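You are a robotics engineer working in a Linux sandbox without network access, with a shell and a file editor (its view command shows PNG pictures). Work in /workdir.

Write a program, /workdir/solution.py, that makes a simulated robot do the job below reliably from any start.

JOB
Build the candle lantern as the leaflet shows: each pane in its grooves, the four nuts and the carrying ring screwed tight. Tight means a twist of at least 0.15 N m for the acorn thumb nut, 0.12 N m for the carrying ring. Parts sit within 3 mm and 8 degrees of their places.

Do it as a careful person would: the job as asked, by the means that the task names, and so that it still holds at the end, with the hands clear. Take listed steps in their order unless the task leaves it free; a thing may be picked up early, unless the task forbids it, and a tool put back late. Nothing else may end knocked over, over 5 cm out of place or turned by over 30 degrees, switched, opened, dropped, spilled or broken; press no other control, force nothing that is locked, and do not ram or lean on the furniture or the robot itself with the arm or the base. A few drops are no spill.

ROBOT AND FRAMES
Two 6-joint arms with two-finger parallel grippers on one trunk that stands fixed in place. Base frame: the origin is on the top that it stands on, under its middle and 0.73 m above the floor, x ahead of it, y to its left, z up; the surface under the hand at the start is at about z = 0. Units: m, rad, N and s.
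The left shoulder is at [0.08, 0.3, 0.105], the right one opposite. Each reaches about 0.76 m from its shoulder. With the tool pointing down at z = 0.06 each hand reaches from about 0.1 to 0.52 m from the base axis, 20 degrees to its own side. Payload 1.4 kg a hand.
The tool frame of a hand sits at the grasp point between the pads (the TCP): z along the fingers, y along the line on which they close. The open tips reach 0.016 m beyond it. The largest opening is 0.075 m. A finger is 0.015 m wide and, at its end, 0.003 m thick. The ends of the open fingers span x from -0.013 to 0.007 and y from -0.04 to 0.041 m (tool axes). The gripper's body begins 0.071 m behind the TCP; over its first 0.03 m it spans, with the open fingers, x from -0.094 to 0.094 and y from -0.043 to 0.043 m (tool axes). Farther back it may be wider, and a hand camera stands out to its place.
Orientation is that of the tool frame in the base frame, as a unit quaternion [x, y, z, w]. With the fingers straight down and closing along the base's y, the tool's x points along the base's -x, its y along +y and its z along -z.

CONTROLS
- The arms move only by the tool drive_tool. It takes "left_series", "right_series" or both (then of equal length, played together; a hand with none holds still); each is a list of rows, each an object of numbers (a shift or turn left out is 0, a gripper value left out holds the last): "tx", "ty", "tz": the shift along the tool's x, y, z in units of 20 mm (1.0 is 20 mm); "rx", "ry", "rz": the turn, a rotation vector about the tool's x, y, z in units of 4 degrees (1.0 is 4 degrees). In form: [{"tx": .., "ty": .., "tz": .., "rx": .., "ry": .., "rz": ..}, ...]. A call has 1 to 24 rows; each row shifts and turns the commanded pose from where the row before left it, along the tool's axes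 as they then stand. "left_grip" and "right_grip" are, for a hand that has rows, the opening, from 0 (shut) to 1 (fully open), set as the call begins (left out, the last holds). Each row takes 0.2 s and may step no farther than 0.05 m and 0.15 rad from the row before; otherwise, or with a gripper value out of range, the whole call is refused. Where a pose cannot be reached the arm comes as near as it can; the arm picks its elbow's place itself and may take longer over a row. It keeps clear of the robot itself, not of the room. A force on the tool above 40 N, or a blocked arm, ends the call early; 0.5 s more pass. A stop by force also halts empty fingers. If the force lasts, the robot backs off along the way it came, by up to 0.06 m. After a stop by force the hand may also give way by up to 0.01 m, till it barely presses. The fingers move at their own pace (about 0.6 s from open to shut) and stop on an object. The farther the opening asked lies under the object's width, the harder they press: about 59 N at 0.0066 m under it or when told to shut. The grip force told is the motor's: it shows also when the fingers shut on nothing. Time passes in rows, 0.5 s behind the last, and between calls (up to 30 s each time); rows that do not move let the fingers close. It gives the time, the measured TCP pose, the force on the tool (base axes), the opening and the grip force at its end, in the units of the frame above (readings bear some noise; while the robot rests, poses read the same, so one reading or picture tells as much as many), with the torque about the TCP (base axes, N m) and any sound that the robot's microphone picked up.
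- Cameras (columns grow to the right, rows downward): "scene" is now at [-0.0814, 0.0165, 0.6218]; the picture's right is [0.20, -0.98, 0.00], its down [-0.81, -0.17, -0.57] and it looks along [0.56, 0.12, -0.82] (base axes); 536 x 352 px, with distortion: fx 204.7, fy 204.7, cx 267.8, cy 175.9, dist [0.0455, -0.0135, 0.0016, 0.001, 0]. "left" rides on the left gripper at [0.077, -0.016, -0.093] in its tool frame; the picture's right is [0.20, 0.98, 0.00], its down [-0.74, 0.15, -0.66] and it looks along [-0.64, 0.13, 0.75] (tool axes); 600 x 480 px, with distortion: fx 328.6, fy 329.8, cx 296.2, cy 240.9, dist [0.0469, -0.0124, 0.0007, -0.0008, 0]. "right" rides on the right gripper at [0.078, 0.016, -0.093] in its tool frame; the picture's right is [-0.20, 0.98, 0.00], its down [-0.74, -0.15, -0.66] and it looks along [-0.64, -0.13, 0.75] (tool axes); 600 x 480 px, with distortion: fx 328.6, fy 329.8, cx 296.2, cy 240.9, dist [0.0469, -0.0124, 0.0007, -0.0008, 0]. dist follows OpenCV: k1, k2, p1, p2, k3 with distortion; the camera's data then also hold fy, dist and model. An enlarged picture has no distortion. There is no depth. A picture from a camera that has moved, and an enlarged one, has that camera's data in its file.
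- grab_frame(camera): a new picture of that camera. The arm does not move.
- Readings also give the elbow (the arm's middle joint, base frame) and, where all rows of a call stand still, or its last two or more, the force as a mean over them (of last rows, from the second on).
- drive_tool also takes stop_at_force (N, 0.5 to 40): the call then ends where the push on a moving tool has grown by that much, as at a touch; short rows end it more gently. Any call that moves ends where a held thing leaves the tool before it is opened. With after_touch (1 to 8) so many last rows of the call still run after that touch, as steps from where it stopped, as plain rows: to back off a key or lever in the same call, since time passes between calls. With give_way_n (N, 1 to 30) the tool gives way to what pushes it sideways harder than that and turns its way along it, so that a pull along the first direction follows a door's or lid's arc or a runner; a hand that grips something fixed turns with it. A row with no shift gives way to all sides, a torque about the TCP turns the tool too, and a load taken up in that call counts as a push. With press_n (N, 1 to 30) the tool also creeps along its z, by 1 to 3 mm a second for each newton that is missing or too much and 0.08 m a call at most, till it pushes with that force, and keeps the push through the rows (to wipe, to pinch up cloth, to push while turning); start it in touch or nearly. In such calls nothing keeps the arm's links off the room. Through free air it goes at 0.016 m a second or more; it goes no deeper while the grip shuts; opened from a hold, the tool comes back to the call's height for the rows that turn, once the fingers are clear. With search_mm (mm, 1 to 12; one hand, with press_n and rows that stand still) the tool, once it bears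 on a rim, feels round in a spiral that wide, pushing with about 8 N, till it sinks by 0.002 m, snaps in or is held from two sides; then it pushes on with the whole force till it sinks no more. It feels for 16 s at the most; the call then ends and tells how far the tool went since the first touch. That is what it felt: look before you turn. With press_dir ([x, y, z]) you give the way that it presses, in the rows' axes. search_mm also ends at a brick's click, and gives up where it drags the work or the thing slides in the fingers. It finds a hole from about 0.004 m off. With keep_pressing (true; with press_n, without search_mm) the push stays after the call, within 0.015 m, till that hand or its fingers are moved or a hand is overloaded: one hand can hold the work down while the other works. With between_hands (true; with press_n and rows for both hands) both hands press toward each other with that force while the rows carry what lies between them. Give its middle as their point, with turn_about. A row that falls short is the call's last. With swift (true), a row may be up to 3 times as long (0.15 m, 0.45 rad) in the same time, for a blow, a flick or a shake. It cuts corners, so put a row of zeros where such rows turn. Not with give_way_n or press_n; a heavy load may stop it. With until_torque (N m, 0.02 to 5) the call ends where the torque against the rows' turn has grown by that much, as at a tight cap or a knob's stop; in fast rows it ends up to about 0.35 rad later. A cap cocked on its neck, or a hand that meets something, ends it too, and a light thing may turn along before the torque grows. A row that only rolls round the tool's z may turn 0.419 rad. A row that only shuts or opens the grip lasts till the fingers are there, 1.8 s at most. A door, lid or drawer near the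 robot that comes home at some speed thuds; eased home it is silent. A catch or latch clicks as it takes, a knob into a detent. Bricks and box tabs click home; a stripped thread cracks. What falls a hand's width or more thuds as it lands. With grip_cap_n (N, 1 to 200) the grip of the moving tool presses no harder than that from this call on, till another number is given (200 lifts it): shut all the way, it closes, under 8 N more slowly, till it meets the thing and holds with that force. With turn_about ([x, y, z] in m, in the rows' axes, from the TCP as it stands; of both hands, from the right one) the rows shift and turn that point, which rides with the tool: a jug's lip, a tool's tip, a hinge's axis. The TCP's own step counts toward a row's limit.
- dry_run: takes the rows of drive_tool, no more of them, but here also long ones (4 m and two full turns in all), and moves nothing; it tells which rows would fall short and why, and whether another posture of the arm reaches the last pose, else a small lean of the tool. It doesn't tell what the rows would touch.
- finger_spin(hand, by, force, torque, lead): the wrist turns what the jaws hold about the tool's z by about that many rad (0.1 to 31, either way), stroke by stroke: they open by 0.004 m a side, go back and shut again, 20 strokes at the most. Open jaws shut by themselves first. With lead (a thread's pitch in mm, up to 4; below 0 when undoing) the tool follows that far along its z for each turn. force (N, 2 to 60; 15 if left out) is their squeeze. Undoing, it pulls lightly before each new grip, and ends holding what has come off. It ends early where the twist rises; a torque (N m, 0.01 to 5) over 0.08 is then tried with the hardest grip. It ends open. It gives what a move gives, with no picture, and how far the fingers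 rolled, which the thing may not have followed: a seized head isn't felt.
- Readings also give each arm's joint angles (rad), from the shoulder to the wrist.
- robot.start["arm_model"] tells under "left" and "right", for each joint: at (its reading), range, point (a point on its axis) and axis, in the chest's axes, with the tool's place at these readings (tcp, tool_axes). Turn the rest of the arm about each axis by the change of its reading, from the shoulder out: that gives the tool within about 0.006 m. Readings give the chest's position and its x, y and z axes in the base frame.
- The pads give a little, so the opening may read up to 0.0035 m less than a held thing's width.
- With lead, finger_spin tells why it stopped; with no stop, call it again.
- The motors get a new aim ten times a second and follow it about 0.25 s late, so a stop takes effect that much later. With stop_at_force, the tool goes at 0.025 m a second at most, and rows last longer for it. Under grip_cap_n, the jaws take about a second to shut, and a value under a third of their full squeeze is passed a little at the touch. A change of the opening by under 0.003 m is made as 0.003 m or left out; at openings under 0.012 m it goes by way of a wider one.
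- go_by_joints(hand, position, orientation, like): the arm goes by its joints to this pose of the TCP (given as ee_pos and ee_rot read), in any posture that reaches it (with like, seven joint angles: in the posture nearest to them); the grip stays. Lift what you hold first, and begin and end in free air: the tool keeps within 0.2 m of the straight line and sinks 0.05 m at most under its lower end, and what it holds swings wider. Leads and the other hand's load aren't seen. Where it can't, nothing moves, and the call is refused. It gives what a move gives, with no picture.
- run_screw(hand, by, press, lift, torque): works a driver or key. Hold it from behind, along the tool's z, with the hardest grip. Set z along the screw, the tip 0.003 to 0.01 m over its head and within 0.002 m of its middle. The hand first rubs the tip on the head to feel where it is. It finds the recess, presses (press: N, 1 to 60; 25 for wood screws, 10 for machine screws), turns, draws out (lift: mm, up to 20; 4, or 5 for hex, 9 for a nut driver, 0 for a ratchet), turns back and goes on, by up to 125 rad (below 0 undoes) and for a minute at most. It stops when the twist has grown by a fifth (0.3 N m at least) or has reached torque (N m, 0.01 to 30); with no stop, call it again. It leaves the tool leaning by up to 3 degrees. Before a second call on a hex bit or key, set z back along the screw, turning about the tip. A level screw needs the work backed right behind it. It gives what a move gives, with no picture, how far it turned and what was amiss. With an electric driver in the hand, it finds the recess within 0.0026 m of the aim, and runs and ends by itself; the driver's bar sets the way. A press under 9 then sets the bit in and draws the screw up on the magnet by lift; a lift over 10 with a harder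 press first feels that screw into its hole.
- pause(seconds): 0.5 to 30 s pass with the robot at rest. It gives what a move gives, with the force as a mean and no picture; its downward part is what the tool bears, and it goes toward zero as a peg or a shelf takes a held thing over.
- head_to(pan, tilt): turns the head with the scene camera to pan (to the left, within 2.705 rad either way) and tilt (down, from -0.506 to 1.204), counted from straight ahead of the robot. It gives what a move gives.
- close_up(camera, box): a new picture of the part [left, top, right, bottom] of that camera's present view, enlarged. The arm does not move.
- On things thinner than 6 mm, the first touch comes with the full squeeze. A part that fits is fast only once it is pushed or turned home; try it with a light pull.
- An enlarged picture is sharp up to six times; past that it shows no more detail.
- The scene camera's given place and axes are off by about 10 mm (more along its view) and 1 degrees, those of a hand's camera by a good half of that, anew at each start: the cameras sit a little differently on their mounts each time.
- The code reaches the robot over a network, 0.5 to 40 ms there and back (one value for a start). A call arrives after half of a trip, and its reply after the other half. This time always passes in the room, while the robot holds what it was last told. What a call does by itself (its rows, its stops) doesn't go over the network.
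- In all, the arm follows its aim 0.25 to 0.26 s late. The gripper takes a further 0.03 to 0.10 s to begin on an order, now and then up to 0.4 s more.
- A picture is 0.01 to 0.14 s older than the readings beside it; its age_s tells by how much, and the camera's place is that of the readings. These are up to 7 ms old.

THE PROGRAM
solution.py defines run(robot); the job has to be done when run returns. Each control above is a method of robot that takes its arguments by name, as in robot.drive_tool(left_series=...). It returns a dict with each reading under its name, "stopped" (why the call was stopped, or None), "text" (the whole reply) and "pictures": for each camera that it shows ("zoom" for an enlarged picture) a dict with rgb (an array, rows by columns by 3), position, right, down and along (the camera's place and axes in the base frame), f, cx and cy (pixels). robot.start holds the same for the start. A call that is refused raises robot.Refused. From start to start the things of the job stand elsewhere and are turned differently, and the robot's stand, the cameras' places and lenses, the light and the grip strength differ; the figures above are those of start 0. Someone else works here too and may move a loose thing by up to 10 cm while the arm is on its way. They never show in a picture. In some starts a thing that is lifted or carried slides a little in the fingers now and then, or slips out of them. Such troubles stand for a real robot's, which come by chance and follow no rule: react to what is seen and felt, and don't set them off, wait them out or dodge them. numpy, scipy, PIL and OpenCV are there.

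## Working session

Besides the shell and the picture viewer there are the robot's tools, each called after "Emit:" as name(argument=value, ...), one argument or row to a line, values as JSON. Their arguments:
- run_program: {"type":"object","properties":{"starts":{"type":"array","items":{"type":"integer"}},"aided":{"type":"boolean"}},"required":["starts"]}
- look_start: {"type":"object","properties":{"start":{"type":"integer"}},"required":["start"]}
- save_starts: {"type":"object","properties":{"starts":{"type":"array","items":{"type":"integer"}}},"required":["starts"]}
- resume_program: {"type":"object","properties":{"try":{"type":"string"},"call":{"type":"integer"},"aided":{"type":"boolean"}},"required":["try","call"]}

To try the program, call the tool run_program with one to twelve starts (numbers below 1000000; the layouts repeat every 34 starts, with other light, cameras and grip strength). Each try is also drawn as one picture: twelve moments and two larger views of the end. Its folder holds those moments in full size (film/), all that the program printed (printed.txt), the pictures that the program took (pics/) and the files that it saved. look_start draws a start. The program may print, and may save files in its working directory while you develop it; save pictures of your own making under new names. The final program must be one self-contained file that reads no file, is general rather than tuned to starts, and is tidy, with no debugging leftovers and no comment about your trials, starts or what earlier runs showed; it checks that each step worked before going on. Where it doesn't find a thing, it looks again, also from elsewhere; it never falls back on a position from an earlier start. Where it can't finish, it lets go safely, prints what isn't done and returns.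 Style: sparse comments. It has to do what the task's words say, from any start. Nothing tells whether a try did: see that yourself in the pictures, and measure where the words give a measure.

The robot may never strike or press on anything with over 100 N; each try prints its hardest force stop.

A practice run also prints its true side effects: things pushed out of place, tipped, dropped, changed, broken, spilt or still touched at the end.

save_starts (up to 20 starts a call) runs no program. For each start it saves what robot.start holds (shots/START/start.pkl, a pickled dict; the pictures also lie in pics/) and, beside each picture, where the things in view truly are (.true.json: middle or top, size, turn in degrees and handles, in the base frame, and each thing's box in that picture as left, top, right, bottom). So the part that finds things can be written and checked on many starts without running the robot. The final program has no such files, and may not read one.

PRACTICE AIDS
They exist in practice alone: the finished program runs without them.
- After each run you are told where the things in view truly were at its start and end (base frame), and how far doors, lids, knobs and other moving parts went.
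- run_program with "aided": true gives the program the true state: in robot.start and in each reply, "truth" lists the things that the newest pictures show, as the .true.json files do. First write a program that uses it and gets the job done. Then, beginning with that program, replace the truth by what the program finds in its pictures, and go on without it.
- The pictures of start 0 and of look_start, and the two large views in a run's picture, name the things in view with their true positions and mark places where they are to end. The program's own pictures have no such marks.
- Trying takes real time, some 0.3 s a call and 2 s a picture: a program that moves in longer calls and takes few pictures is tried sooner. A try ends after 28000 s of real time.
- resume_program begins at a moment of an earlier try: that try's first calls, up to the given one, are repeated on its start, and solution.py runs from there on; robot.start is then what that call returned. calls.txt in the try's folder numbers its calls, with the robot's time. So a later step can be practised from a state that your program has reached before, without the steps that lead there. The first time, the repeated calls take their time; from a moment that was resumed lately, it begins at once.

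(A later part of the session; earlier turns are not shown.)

View /tmp/a.png

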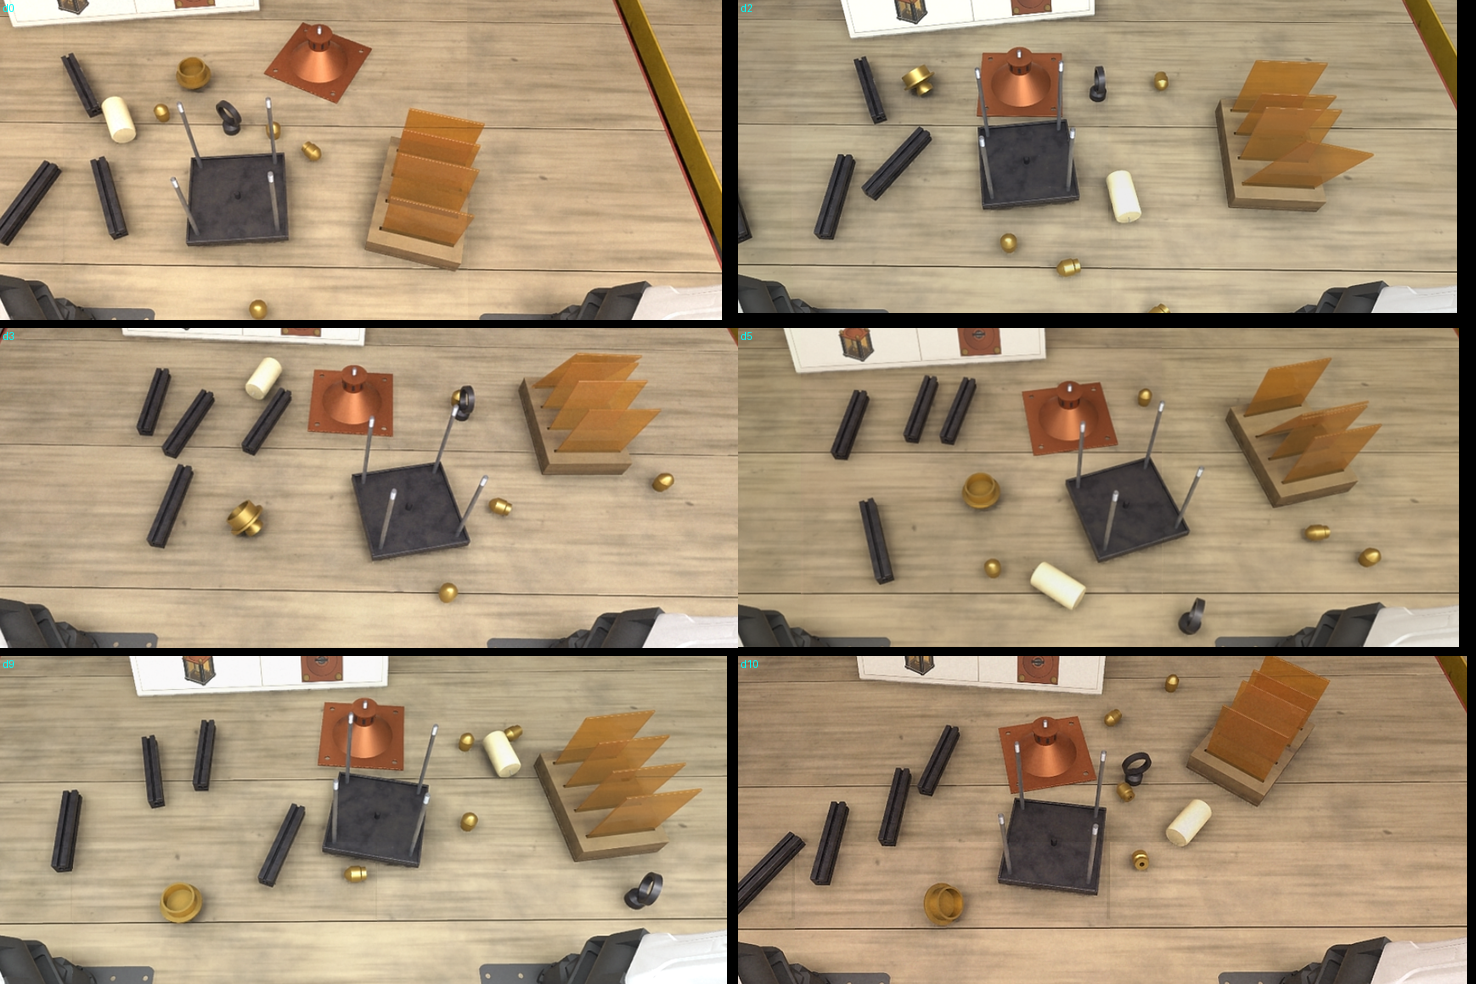

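```bash
cd /workdir && sed -n '/^class Shape/,/^def base_shape/p' src/20_shapes.py | head -120; ls runs/040_start0/L*locate* | sed -n 3,4p
```

```text
class Shape:
    """Convex solids, the edges that can form their outline, and surface points."""

    def __init__(self, spacing=0.004, creased=False):
        self.spacing, self.creased = spacing, creased
        self.edges = np.zeros((0, 13))
        self.cones = []
        self.planes = np.zeros((0, MAX_PLANES, 4))
        self.stuff = np.zeros(0, int)
        self.hulls = []
        self.cloud = np.zeros((0, 3))

    def solid(self, corners, stuff, outline=True, cloud=True):
        corners = np.asarray(corners, float)
        hull = ConvexHull(corners)
        planes = hull.equations[np.unique(hull.equations.round(5) + 0.0, axis=0, return_index=True)[1]]
        self.planes = np.r_[self.planes, [planes[np.arange(MAX_PLANES) % len(planes)]]]
        self.stuff = np.r_[self.stuff, stuff]
        self.hulls.append(corners)
        for i, j in zip(*np.nonzero(hull.neighbors > np.arange(len(hull.simplices))[:, None])):
            n1, n2 = hull.equations[i, :3], hull.equations[hull.neighbors[i, j], :3]
            if outline and n1 @ n2 < 0.999:
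                self.line(*corners[np.delete(hull.simplices[i], j)], n1, n2, stuff)
        for a, b, c in corners[hull.simplices] if cloud else ():
            a, b, c = min(((a, b, c), (b, c, a), (c, a, b)), key=lambda p: -norm(p[1] - p[2]))
            s, t = grid(*(np.linspace(0, 1, int(norm(p - a) / 0.011) + 2) for p in (b, c)))
            self.cloud = np.r_[self.cloud, (a + np.outer(s, b - a) + np.outer(t, c - a))[s + t < 1.001]]
        self.cloud = np.unique(self.cloud.round(4), axis=0)
        return self

    def box(self, xs, ys, zs, stuff, **options):
        return self.solid(list(itertools.product(xs, ys, zs)), stuff, **options)

    def line(self, a, b, n1, n2, stuff):
        count = max(2, int(norm(b - a) / self.spacing))
        t = (np.arange(count) + 0.5) / count
        rest = np.tile(np.r_[unit(b - a), n1, n2, stuff], (count, 1))
        self.edges = np.r_[self.edges, np.c_[a + np.outer(t, b - a), rest]]

    def lathe(self, profile, stuff, T=np.eye(4), outline=True, hollow=False):
        """A turned body; the profile is (radius, height) in mm, with the material on its left."""
        p = np.array(profile, float) * MM
        step = np.diff(p, axis=0)
        normal = unit(np.c_[step[:, 1], -step[:, 0]])

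        def circle(r, z, count):
            a = 2 * PI * np.arange(count) / count
            return np.c_[r * np.cos(a), r * np.sin(a), np.full(count, z)]

        for (r0, z0), (r1, z1), n in zip(p, p[1:], normal):
            if z1 > z0 and not hollow:
                self.solid(apply(T, np.r_[circle(r0, z0, 12), circle(r1, z1, 12)]), stuff, False, False)
            if z1 > z0 and outline:
                self.cones.append((T, r0, z0, r1, z1, n, stuff))
            for t in np.linspace(0, 1, int(np.hypot(r1 - r0, z1 - z0) / 0.008) + 2)[1:]:
                r = r0 + t * (r1 - r0)
                self.cloud = np.r_[self.cloud, apply(T, circle(r, z0 + t * (z1 - z0), int(r * 700) + 3))]
        for (r, z), n1, n2 in zip(p[1:], normal, normal[1:]):
            if outline and n1[0] * n2[1] - n1[1] * n2[0] > 0:
                count = max(12, int(2 * PI * r / self.spacing))
                parts = [np.cross([0, 0, 1], circle(1, 0, count)), circle(*n1, count), circle(*n2, count)]
                rows = [apply(T, circle(r, z, count))] + [v @ T[:3, :3].T for v in parts] + [np.full(count, stuff)]
                self.edges = np.r_[self.edges, np.column_stack(rows)]
        return self

    def outline(self, eye):
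        """Rows of point, tangent, outward direction and material (none for a crease), as seen from the eye."""
        e = self.edges
        facing = np.array([np.sum(unit(eye - e[:, :3]) * e[:, k:k + 3], 1) for k in (6, 9)])
        crease = self.creased & (facing > 0.1).all(0)
        rows = [np.c_[e[:, :6], e[:, 6:9] + e[:, 9:12], e[:, 12] * ~crease][crease | (facing.prod(0) < 0)]]
        for T, r0, z0, r1, z1, n, stuff in self.cones:
            x, y, z = T[:3, :3].T @ (eye - T[:3, 3])
            cosine = (n[0] * r0 + n[1] * (z0 - z)) / (n[0] * np.hypot(x, y) + 1e-9)
            count = int(np.hypot(r1 - r0, z1 - z0) / self.spacing + 0.6)
            if abs(cosine) < 1 and count:
                t = np.tile((np.arange(count) + 0.5) / count, 2)
                a = np.arctan2(y, x) + np.repeat([-1, 1], count) * np.arccos(cosine)
                r, c, s, one = r0 + t * (r1 - r0), np.cos(a), np.sin(a), np.ones(2 * count)
                along = unit(np.c_[(r1 - r0) * c, (r1 - r0) * s, (z1 - z0) * one])
                out = np.c_[n[0] * c, n[0] * s, n[1] * one]
                point = apply(T, np.c_[r * c, r * s, z0 + t * (z1 - z0)])
                rows.append(np.c_[point, along @ T[:3, :3].T, out @ T[:3, :3].T, stuff * one])
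        return np.vstack(rows)

    def corners(self):
        points = np.vstack(self.hulls)
        return points[ConvexHull(points).vertices]

    def core(self):
        """The middle of the largest solid of the main material."""
        main = [hull for hull, stuff in zip(self.hulls, self.stuff) if stuff == self.stuff[0]]
        return max(main, key=lambda hull: ConvexHull(hull).volume).mean(0)

    def field(self):
        low, high = self.corners.min(0) - FAR - 0.003, self.corners.max(0) + FAR + 0.003
        cell = (np.prod(high - low) / 4e5) ** (1 / 3)
        x, y, z = np.meshgrid(*(np.arange(a, b + cell, cell, np.float32) for a, b in zip(low, high)),
                              indexing="ij", sparse=True)
        values = FAR
        for planes in self.planes.astype(np.float32):
            heights = (a * x + b * y + (c * z + d) for a, b, c, d in np.unique(planes, axis=0))
            values = np.minimum(values, functools.reduce(np.maximum, heights))
        return low, cell, values.astype(np.float16)

    def distance(self, points):
        low, cell, values = self.field
        index = np.clip(np.rint((points - low) / cell).astype(np.int32), 0, np.array(values.shape, np.int32) - 1)
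        return values[index[..., 0], index[..., 1], index[..., 2]].astype(float)

    def nearest(self, poses, points):
        """For each pose of the shape, its distance from the points, up to FAR."""
        centre = (self.corners.min(0) + self.corners.max(0)) / 2
        radius = norm(self.corners - centre).max() + FAR
        out = np.full(len(poses), FAR)
        for first in range(0, len(poses), 150):
            T = poses[first:first + 150]
runs/040_start0/L0104_locate.jpg
runs/040_start0/L0106_locate.jpg
```

```bash
cd /workdir && wc -l src/*.py dev/log.py dev/fake.py && cat src/50_detect.py src/60_bench.py
```

```text
   145 src/10_geom.py
   248 src/20_shapes.py
   299 src/30_vision.py
    38 src/35_kin.py
   277 src/40_arm.py
   165 src/50_detect.py
   288 src/60_bench.py
   335 src/70_handle.py
   194 src/75_fit.py
   105 src/77_screw.py
   144 src/78_site.py
   110 src/80_job.py
    73 dev/log.py
    91 dev/fake.py
  2512 total
# ----------------------------------------------------------- finding things

WORKSPACE = np.array(list(itertools.product((-0.1, 0.66), (-0.66, 0.66), (0, 0.1))))
LYING = shift(-POST_LENGTH / 2, 0, POST_HALF) @ turn(Y, PI / 2) @ turn(Z, PI)
IN_SLOT = spread(0.7, 0.4, 0.1, 2.5, 0.2, 0.3)
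COUNTS = {"roof": 1, "pane": 4, "post": 4, "socket": 1, "candle": 1, "ring": 1, "nut": 4}
# How each part can stand on the table, and the turns that change its look.
RESTS = {"base": (np.eye(4), degrees(0, 85, 5)), "roof": (np.eye(4), degrees(0, 85, 5)),
         "post": (LYING, degrees(-90, 85, 5)),
         "socket": (np.eye(4), [0]), "candle": (np.eye(4), [0]), "nut": (np.eye(4), [0]),
         "ring": (np.eye(4), degrees(0, 165, 15)), "rack": (np.eye(4), degrees(0, 355, 5)),
         "pane": (np.eye(4), degrees(0, 175, 5))}


def table_grid(step):
    return np.column_stack(grid(*(np.arange(WORKSPACE[0, k], WORKSPACE[-1, k], step) for k in (X, Y)), [0.0]))


def quadratic(u, v):
    return np.stack([1 + 0 * u, u, v, u * u, u * v, v * v], -1)


def freedom(part, mm, deg):
    """Standard deviations of the pose of a part that rests on the table."""
    up = abs(part.pose[2, :3]) > 0.7
    sigma = np.r_[np.where(up, 0.1, mm) * MM, np.where(up, deg, 0.1) * DEG]
    if part.name == "pane":
        sigma[3] = 2.5 * DEG
    return sigma


class Finder:
    """Looks for parts in one view by their colour and outline."""

    def __init__(self, view, known):
        self.view, self.known = view, list(known)
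        logs = np.log(cv2.GaussianBlur(view.rgb.astype(np.float32), (0, 0), 0.8) + 10)
        floor = self.in_sight(table_grid(0.01))
        if len(floor) < 20:
            raise Trouble("the table is out of sight")
        uv = view.project(floor)
        seen, terms = view.sample(uv[None], logs)[0], quadratic(*(uv / view.size - 0.5).T)
        off = seen - np.median(seen, 0)
        for tolerance in (0.2, 0.12, 0.1):
            weighted = terms.T / (1 + np.sum(off ** 2, 1) / tolerance ** 2) ** 2
            surface = np.linalg.solve(weighted @ terms + np.diag([0, 1, 1, 3, 3, 3]), weighted @ seen)
            off = seen - terms @ surface
        table = quadratic(*np.meshgrid(*[np.linspace(-0.5, 0.5, 40)] * 2)) @ surface
        r, g, b = np.moveaxis(logs - cv2.resize(table.astype(np.float32), view.size), 2, 0)
        light, red, yellow = (r + g + b) / 3, r - g, g - b
        self.maps = {DARK: ramp(-light, 0, 0.35) * ramp(-yellow, 0.02, 0.11),
                     COPPER: ramp(red, 0.12, 0.26) * ramp(red - yellow, -0.08, 0.04),
                     BRASS: ramp(yellow, 0.08, 0.24) * ramp(yellow - red, -0.05, 0.07),
                     WAX: ramp(light - 2 * red, 0.1, 0.3) * ramp(-red, -0.02, 0.03)}
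        self.maps[AMBER] = self.maps[BRASS]

    @property
    def eye(self):
        return self.view.frame.pose[:3, 3]

    def in_sight(self, points, image=None):
        local = apply(inv(self.view.frame.pose), points)
        uv = self.view.pixel(local)
        keep = (local[:, 2] > 0.04) & self.view.inside(uv)
        if image is not None:
            keep[keep] = image[tuple(np.rint(uv[keep]).astype(int).T[::-1])] > 0.35
        points, solids = points[keep], Solids(self.known, self.known, None)
        first = [solids.cast(self.eye, part)[0] for part in np.array_split(points, len(points) // 1500 + 1)]
        return points[np.concatenate(first) > norm(points - self.eye)]

    def guesses(self, shape, rests, count):
        """The poses at which the picture best shows the shape's material inside its outline and none outside."""
        stuff, anchor = shape.stuff[0], shape.core
        image, size = self.maps[stuff], norm(np.ptp(shape.corners, axis=0))
        step = np.clip(size / 40, 0.0015, 0.004)
        seeds = self.in_sight(table_grid(step) + [0, 0, apply(rests[0], anchor)[2]], cv2.blur(image, (5, 5)))
        cells = np.unique(np.floor(seeds / 0.06), axis=0, return_inverse=True)[1].ravel()
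        found = []
        for cell in np.unique(cells):
            points = seeds[cells == cell]
            if len(points) < 6:
                continue
            middle, uv = points.mean(0), np.rint(self.view.project(points)).astype(np.int32)
            for rest in rests:
                body = Frame("guess", shift(*middle - apply(rest, anchor)) @ rest, shape=shape)
                bands = self.bands(body, max(step, 0.0018)) - self.view.project(middle)
                index = np.clip(uv[:, None, None] + np.rint(bands).astype(np.int32), 0, self.view.size - 1)
                score = image[index[..., 1], index[..., 0]].mean(2) @ [1, -1]
                found.append((score.max(), shift(*points[score.argmax()] - middle) @ body.T))
        best = []
        for score, T in sorted(found, key=lambda item: -item[0]):
            if score > 0.3 and len(best) < count and all(norm(apply(T, anchor) - apply(B, anchor)) > 0.018 for _, B in best):
                best.append((score, T))
        return best

    def bands(self, body, width):
        rows, _, faint = visible_outline(body, self.eye, Solids([body], clear=None))
        rows = rows[(rows[:, 9] == body.shape.stuff[0]) & ~faint]
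        if body.shape.stuff[0] == WAX:  # in the shade it looks like the table
            height = apply(body.T, rows[:, :3])[:, 2]
            rows = rows[height > 0.45 * height.max()]
        rows = rows[np.linspace(0, len(rows) - 1, 50).astype(int)]
        points, R = apply(body.T, rows[:, :3]), body.T[:3, :3]
        across = unit(np.cross(rows[:, 3:6] @ R.T, points - self.eye))
        across *= width * np.sign(np.sum(across * (rows[:, 6:9] @ R.T), 1))[:, None]
        return self.view.project(np.array([points - across, points + across]))

    def confirm(self, parts, free):
        fit = Fit([self.view], [parts], free, self.known, [1])
        return fit.quality(*parts)

    def find(self, name, count):
        """Up to count parts of this kind, besides the known things."""
        rest, yaws = RESTS[name]
        rated = []
        for score, T in self.guesses(SHAPES[name], turn(Z, yaws) @ rest, count + 3):
            part = Frame(name, T, shape=SHAPES[name])
            quality = self.confirm([part], {part: freedom(part, 3, 4)})
            log("guess", name, score, quality, part.T[:2, 3])
            if quality > 0.5 and score + quality > 1.15:
                rated.append((score + quality, part))
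        parts = []
        for _, part in sorted(rated, key=lambda item: -item[0]):
            inner = apply(part.T, part.shape.core)
            if len(parts) < count and all(f.shape.distance(apply(inv(f.pose), inner)) > 0.003 for f in self.known):
                parts.append(part)
                self.known.append(part)
        return parts

    def find_rack(self, slots):
        """The rack, by the panes that stand in these slots, and those panes."""
        loaded = Shape()
        for T in slots:
            loaded.solid(apply(T, SHAPES["pane"].corners), AMBER, cloud=False)
        loaded.solid(SHAPES["rack"].corners, WOOD, False, False)
        best, found = 1.0, []
        for score, T in self.guesses(loaded, turn(Z, RESTS["rack"][1]), 3):
            rack = Frame("rack", T, shape=SHAPES["rack"])
            panes = [Frame("pane", slot, rack, SHAPES["pane"]) for slot in slots]
            free = {rack: freedom(rack, 4, 3), **{pane: IN_SLOT for pane in panes}}
            quality = self.confirm([rack] + panes, free)
            log("guess", "rack", score, quality, rack.T[:2, 3])
            if score + quality > best:
                best, found = score + quality, [rack] + panes
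        self.known += found
        return found

    def find_leaflet(self):
        """A wall that rises from the near edge of the big white sheet."""
        white = cv2.morphologyEx(np.uint8(self.maps[WAX] > 0.5), cv2.MORPH_CLOSE, np.ones((7, 7)))
        points = table_grid(0.004)
        points = self.in_sight(points[points[:, 0] > 0.4], cv2.morphologyEx(white, cv2.MORPH_OPEN, np.ones((9, 9))))
        edge = np.array([points[points[:, 1] == y][0] for y in np.unique(points[:, 1])])
        if len(edge) < 25:
            return []
        a, b = edge[:-20], edge[20:]
        normals = unit(np.cross(b - a, [0, 0, 1]))
        on_line = abs(np.einsum("kij,kj->ki", edge - a[:, None], normals)) < 0.005
        k = on_line.sum(1).argmax()
        ends = edge[on_line[k]][[0, -1]]
        half = norm(ends[1] - ends[0]) / 2 + 0.015
        corners = [(x + 0.15 * z, y, z) for x in (0, 0.1) for y in (-half, half) for z in (0, 0.3)]
        pose = flat(*ends.mean(0)[:2], np.arctan2(normals[k, 1], normals[k, 0]))
        self.known.append(Frame("leaflet", pose, shape=Shape().solid(corners, PAPER, outline=False)))
        return self.known[-1:]
# ------------------------------------------------------------ moving about

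PARKED = np.array([2.2, 0.3, 1.2, 0.9, 0, 0])
WAITING = np.array([0.2, -0.1, 1.3, 1.3, 0, 0])
NUDGES = np.array([(0.02, 0, 0.02), (-0.01, 0.017, 0.02), (-0.01, -0.017, 0.02)])
LEVERS = np.array([0.5, 0.5, 0.45, 0.28, 0.2, 0.12])
VARIETY = np.array([1.5, 1.3, 1, 1, 1.2, 0.7])


def above(T, height):
    return shift(z=height) @ T


def cloud_of(frames):
    return np.vstack([apply(f.pose, f.shape.cloud) for f in frames])


def sampled(corners, step=0.012):
    """Joint angles along a path with these corners."""
    length = np.r_[0, np.cumsum(norm(np.diff(corners, axis=0) * LEVERS) + 1e-9)]
    at = np.union1d(np.arange(0, length[-1], step), length)
    return np.column_stack([np.interp(at, length, column) for column in np.transpose(corners)])


def free_share(starts, targets, free):
    """The share of each straight joint path that is free, from its start on."""
    counts = (norm((targets - starts) * LEVERS) / 0.012).astype(int) + 1
    reached = counts.copy()
    for stride in (5, 1):
        path = np.repeat(np.arange(len(counts)), reached // stride)
        step = np.concatenate([np.arange(stride - 1, count, stride) for count in reached])
        if len(path):
            blocked = ~free(starts[path] + (targets - starts)[path] * ((step + 1) / counts[path])[:, None])
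            np.minimum.at(reached, path[blocked], step[blocked])
    return reached / counts


def connect(ends, free, rng):
    """The corners of a free joint path, found by growing a tree of paths from either end."""
    trees = [[[end]] for end in ends]
    for _ in range(40):
        fresh, tree = trees[0][-25:], trees[1]
        goals, tips = (np.array([path[-1] for path in paths]) for paths in (fresh, tree))
        apart = cdist(goals * LEVERS, tips * LEVERS)
        some = np.argsort(apart.min(1))[:10]
        nearest = apart[some].argmin(1)
        for i, j, share in zip(some, nearest, free_share(goals[some], tips[nearest], free)):
            if share == 1:
                corners = np.array(fresh[i] + tree[j][::-1])
                return corners if np.all(corners[0] == ends[0]) else corners[::-1]
        upward = rng.uniform(0.05, 0.8, (30, 1)) * rng.normal((0, -0.4, -0.4, 0, 0, 0), 1, (30, 6))
        targets = rng.choice(np.r_[tips, ends], 30) + upward
        nearest = cdist(targets * LEVERS, tips * LEVERS).argmin(1)
        for j, target, share in zip(nearest, targets, free_share(tips[nearest], targets, free)):
            if share > 0:
                tree.append(tree[j] + [tips[j] + 0.85 * share * (target - tips[j])])
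        trees.reverse()
    return None


def shortened(corners, free):
    """The shortest free path over points of this one."""
    if len(corners) == 2:
        return corners
    points = sampled(corners, norm(np.diff(corners, axis=0) * LEVERS).sum() / 9)
    i, j = np.triu_indices(len(points), 2)
    lengths = np.triu(cdist(points * LEVERS, points * LEVERS) + 0.03, 1)
    lengths[i, j] *= free_share(points[i], points[j], free) == 1
    before, path = dijkstra(lengths, indices=0, return_predecessors=True)[1], [len(points) - 1]
    while path[0]:
        path.insert(0, before[path[0]])
    return points[path]


class Bench:
    """The robot and what it knows of the things around it."""

    def __init__(self, robot):
        self.robot = robot
        self.left, self.right = self.arms = Arm(robot, "left", 1), Arm(robot, "right", -1)
        self.head = Camera(robot, "scene", Frame("scene camera"))
        self.mast = Frame("mast", shape=MAST)
        self.base, self.things = None, []
        self.watching = False
        self.variety = 0
        self.rng = np.random.default_rng(1)

    def other(self, arm):
        return self.right if arm is self.left else self.left

    def bodies(self):
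        return self.things + [self.mast] + [b for arm in self.arms for b in arm.bodies + [arm.pedestal]]

    def obstacles(self, arm, ignore=(), with_other=True):
        other = self.other(arm)
        frames = [f for f in self.things if f not in ignore and f is not arm.load] + [self.mast]
        return np.r_[cloud_of(frames + (other.bodies if with_other else [])), apply(other.pedestal.pose, FENCE.cloud)]

    def route(self, arm, goal, gap):
        """A joint path that gains room and height as it leaves its ends."""
        points = self.obstacles(arm)
        load = arm.load and (arm.load.shape, inv(arm.hand.pose) @ arm.load.pose)
        ends = np.array([arm.q, goal])
        room, heights = np.minimum(arm.clearance(ends, points, gap, load), FAR), chain(arm.side, ends)[-1][:, 2, 3]

        def free(q):
            away = cdist(q * LEVERS, ends * LEVERS)
            good = slack(arm.side, q) > min(0.03, slack(arm.side, ends).min() - 0.001)
            good &= chain(arm.side, q)[-1][:, 2, 3] > np.minimum((heights + 0.2 * away).min(1), 0.12) - 0.01
            needed = np.minimum((room - 0.3 * abs(room) + 0.12 * away).min(1), 0.019) - 0.001
            if good.any():
                good[good] = arm.clearance(q[good], points, gap, load) > needed[good]
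            return good

        corners = connect(ends, free, self.rng)
        return None if corners is None else sampled(shortened(corners, free))

    def travel(self, arm, goal, gap=None, right_of_way=True):
        """Goes to these joint angles on a path that keeps clear of everything."""
        if norm((goal - arm.q) * LEVERS) < 0.002 and gap is None:
            return
        arm.fix = np.eye(4)
        arm.update(arm.q)
        width = max(arm.gap, gap or 0)
        path, other = self.route(arm, goal, width), self.other(arm)
        if path is None and right_of_way and not self.is_parked(other):
            self.travel(other, self.parking(other), right_of_way=False)
            path = self.route(arm, goal, width)
        if path is None:
            raise Trouble(f"the {arm.name} arm finds no free way")
        arm.lag = np.zeros(6)
        if arm.play(path[1:], 0.7 if arm.load else 1.0, gap=gap):
            raise Trouble(f"the {arm.name} arm falls short")

    @staticmethod
    def parking(arm):
        return (WAITING if arm.load else PARKED) * [arm.side, 1, 1, 1, 1, 1]

    def is_parked(self, arm):
        return abs(arm.q - self.parking(arm)).max() < 0.1

    def park(self, arm):
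        if not self.is_parked(arm):
            self.travel(arm, self.parking(arm))

    def clear_the_view(self):
        """Leaves the start pose upward, before anything is known of the table."""
        for arm in self.arms:
            t = np.linspace(0, 1, 21)[1:]
            place = flat(*arm.hand.pose[:2, 3], arm.q[0], arm.hand.pose[2, 3])
            tilt = turn(Y, -30 * DEG * np.clip(1.15 * t - 0.15, 0, 1))
            rising = arm.joints(above(place, (0.24 - place[2, 3]) * t) @ tilt @ inv(place) @ arm.hand.pose)
            arm.play(np.r_[rising, sampled([rising[-1], self.parking(arm)])])
            self.park(arm)
        self.robot.head_to(pan=0.0, tilt=1.05)
        self.head.frame.T = self.head.take().told

    def panorama(self, focal=600):
        """The table as the scene camera sees it, joined from enlarged pictures."""
        whole = self.head.take()
        uv = np.clip(whole.project(WORKSPACE), 0, whole.size)
        low, high, tile = uv.min(0), uv.max(0), whole.size * whole.f[0] / focal * 1.1
        counts = np.ceil((high - low - 6) / (tile - 6)).astype(int)
        first = np.floor((low - whole.centre) / whole.f * focal)
        size = np.ceil((high - low) / whole.f * focal).astype(int)
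        rgb = np.zeros((size[1], size[0], 3), np.uint8)
        for corner in np.column_stack(grid(*map(np.linspace, low, high - tile, counts))):
            view = self.head.take(np.r_[corner, corner + tile])
            scale = focal / view.f[0]
            matrix = np.c_[scale * np.eye(2), -scale * view.centre - first]
            (u0, v0), (u1, v1) = corner.astype(int), (corner + tile).astype(int)
            gain = np.median(whole.rgb[v0:v1, u0:u1], (0, 1)) / np.median(view.rgb, (0, 1))
            evened = np.clip(view.rgb * gain, 0, 255).astype(np.uint8)
            covered = cv2.warpAffine(np.full(evened.shape[:2], 255, np.uint8), matrix, size) == 255
            rgb[covered] = cv2.warpAffine(evened, matrix, size)[covered]
        axes = dict(zip(("right", "down", "along", "position"), view.told[:3].T))
        return View(dict(rgb=rgb, f=focal, cx=-first[0], cy=-first[1], **axes), self.head.frame)

    def vantages(self, arm, point, distances, roll, stray=0):
        """Joint angles at which the hand camera sees the point past the fingertips, straying so far from their middle."""
        offset, count = point - SHOULDER[arm.side][:3, 3], 60000 if stray else 8000
        heading = np.arctan2(offset[1], offset[0]) + self.rng.uniform(-1, 1, count) * max(roll, 1.5)
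        poses = tool(heading, self.rng.uniform(-0.2, 1.7, count)) @ turn(Z, self.rng.uniform(-roll, roll, count))
        camera = poses @ arm.camera.frame.T
        rays = unit([0, -0.33, 1] + stray * self.rng.uniform(-1, 1, (count, 3)) * [1, 0.3, 0])
        poses[:, :3, 3] = point - (camera[:, :3, :3] @ rays[..., None])[..., 0] * self.rng.uniform(*distances, (count, 1))
        poses[:, :3, 3] -= camera[:, :3, 3]
        q = arm.joints(poses)
        return q[slack(arm.side, q) > 0.08]

    def sight(self, calibration, arm, target, doubt):
        """Fits a picture of the target, taken with the arm's camera or else the scene's, and adds it to the calibration."""
        view = (arm.camera if arm else self.head).look(apply(target.pose, target.shape.corners))
        free = {arm.hand: doubt * spread(3, 3, 3, 0.8, 0.8, 0.8)} if arm else {self.head.frame: HEAD_ERRORS}
        fit = Fit([view], [[target]], free, self.bodies())
        good = fit.quality(target) > 0.55
        log("sight", arm and arm.name, target.name, fit.quality(target), fit.x, fit=fit, keep=not good)
        if good:
            calibration.add(arm, target, fit.information(view, target))
        fit.undo()
        if calibration.sightings:
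            self.misses = calibration.solve()
        return good

    def tour(self, arm, targets, count):
        """Very different postures from which the arm sees each of the targets, the most common one first."""
        points, stops = np.vstack([self.obstacles(arm) + d for d in NUDGES]), []
        for target, wanted in ((targets[-1], count // 3), (targets[0], count), (targets[-1], count)):
            q = self.vantages(arm, apply(target.pose, [0, 0, 0.04]), (0.23, 0.36), 1.5)
            hands = arm.frames(q)[-1]
            eyes = (hands @ arm.camera.frame.T)[:, :3, 3]
            q = q[(eyes[:, 2] > 0.12) & (hands[:, 2, 3] > 0.08) & (hands[:, 0, 3] < 0.5) & (q[:, 1] > -0.6)][:1500]
            q = q[arm.clearance(q, points) > 0.022]
            while len(q) and len(stops) < wanted:
                apart = norm((q[:, None] - ([stop[0] for stop in stops] or np.median(q, 0))) * VARIETY).min(1)
                if stops and apart.max() < 0.5:
                    break
                stops.append((q[apart.argmax() if stops else apart.argmin()], target))
        return stops

    def calibrate(self):
        self.survey()
        targets = [self.base] + self.loose("roof")
        calibration = Calibration(self.arms, self.head, targets)
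        for target in targets:
            self.sight(calibration, None, target, 1)
        for arm in self.arms:
            fit = Fit([arm.camera.whole], [arm.fingers], {arm.camera.frame: ARM_ERRORS[18:] * 1.3})
            if fit.quality(*arm.fingers) > 0.6:
                calibration.add_mount(arm, fit.information(arm.camera.whole, *arm.fingers))
            else:
                fit.undo()
            stops, seen = self.tour(arm, targets, 9), 0
            while stops:
                q, target = stops.pop(np.argmin([norm((q - arm.q) * LEVERS) for q, _ in stops]) if seen else 0)
                self.travel(arm, q)
                seen += self.sight(calibration, arm, target, (4, 2.5, 2, 1.5)[min(seen, 3)])
            self.park(arm)
            if seen < 5:
                raise Trouble(f"the {arm.name} camera does not see the base")
        self.survey()

    def loose(self, name):
        return [f for f in self.things if f.name == name and (f.parent is None or f.parent.name == "rack")]

    def seated(self, name):
        return [f for f in self.things if f.name == name and f.parent is self.base]

    def survey(self):
        """Finds the base and everything that is neither built in nor held."""
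        for arm in self.arms:
            self.park(arm)
        slots = [SLOTS[np.argmin([norm((slot - f.T)[:3, 3]) for slot in SLOTS])] for f in self.loose("pane") if f.parent]
        racks = self.loose("rack")
        self.things = [f for f in self.things if f.parent is not None and f.parent.name != "rack"]
        lantern = [f for f in self.things if f.parent is self.base]
        finder = Finder(self.panorama(), [f for f in self.bodies() if f not in lantern])
        self.things += finder.find_leaflet() + [self.find_base(finder, lantern)]
        self.things += (finder.find_rack(slots if racks else SLOTS) if slots or not racks else []) or racks
        for name, count in COUNTS.items():
            missing = count - sum(f.name == name for f in self.things)
            if missing > 0:
                self.things += finder.find(name, missing)
        log("survey", {name: len(self.loose(name)) for name in COUNTS})

    def find_base(self, finder, lantern):
        view = finder.view
        if self.base is None:
            found = finder.find("base", 1)
            if not found:
                raise Trouble("the lantern base is nowhere to be seen")
            self.base = found[0]
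            Fit([view], [found], {self.head.frame: HEAD_ERRORS, self.base: freedom(self.base, 3, 2)})
            return self.base
        base, before = self.base, self.base.T
        for k in range(2):
            places = [before] if k == 0 else [T @ turn(Z, a) for _, T in finder.guesses(base.shape, turn(Z, RESTS["base"][1]), 2)
                                              for a in degrees(0, 270, 90)]
            rated = []
            for base.T in places:
                quality = finder.confirm([base] + lantern, {base: freedom(base, 3, 2)})
                rated.append((quality - 0.03 * abs(wrap(yaw_of(base.T) - yaw_of(before))), base.T))
            quality, base.T = max(rated, key=lambda item: item[0], default=(0, before))
            if quality > 0.6:
                finder.known += [base] + lantern
                return base
        base.T = before
        raise Trouble("the lantern is nowhere to be seen")
```

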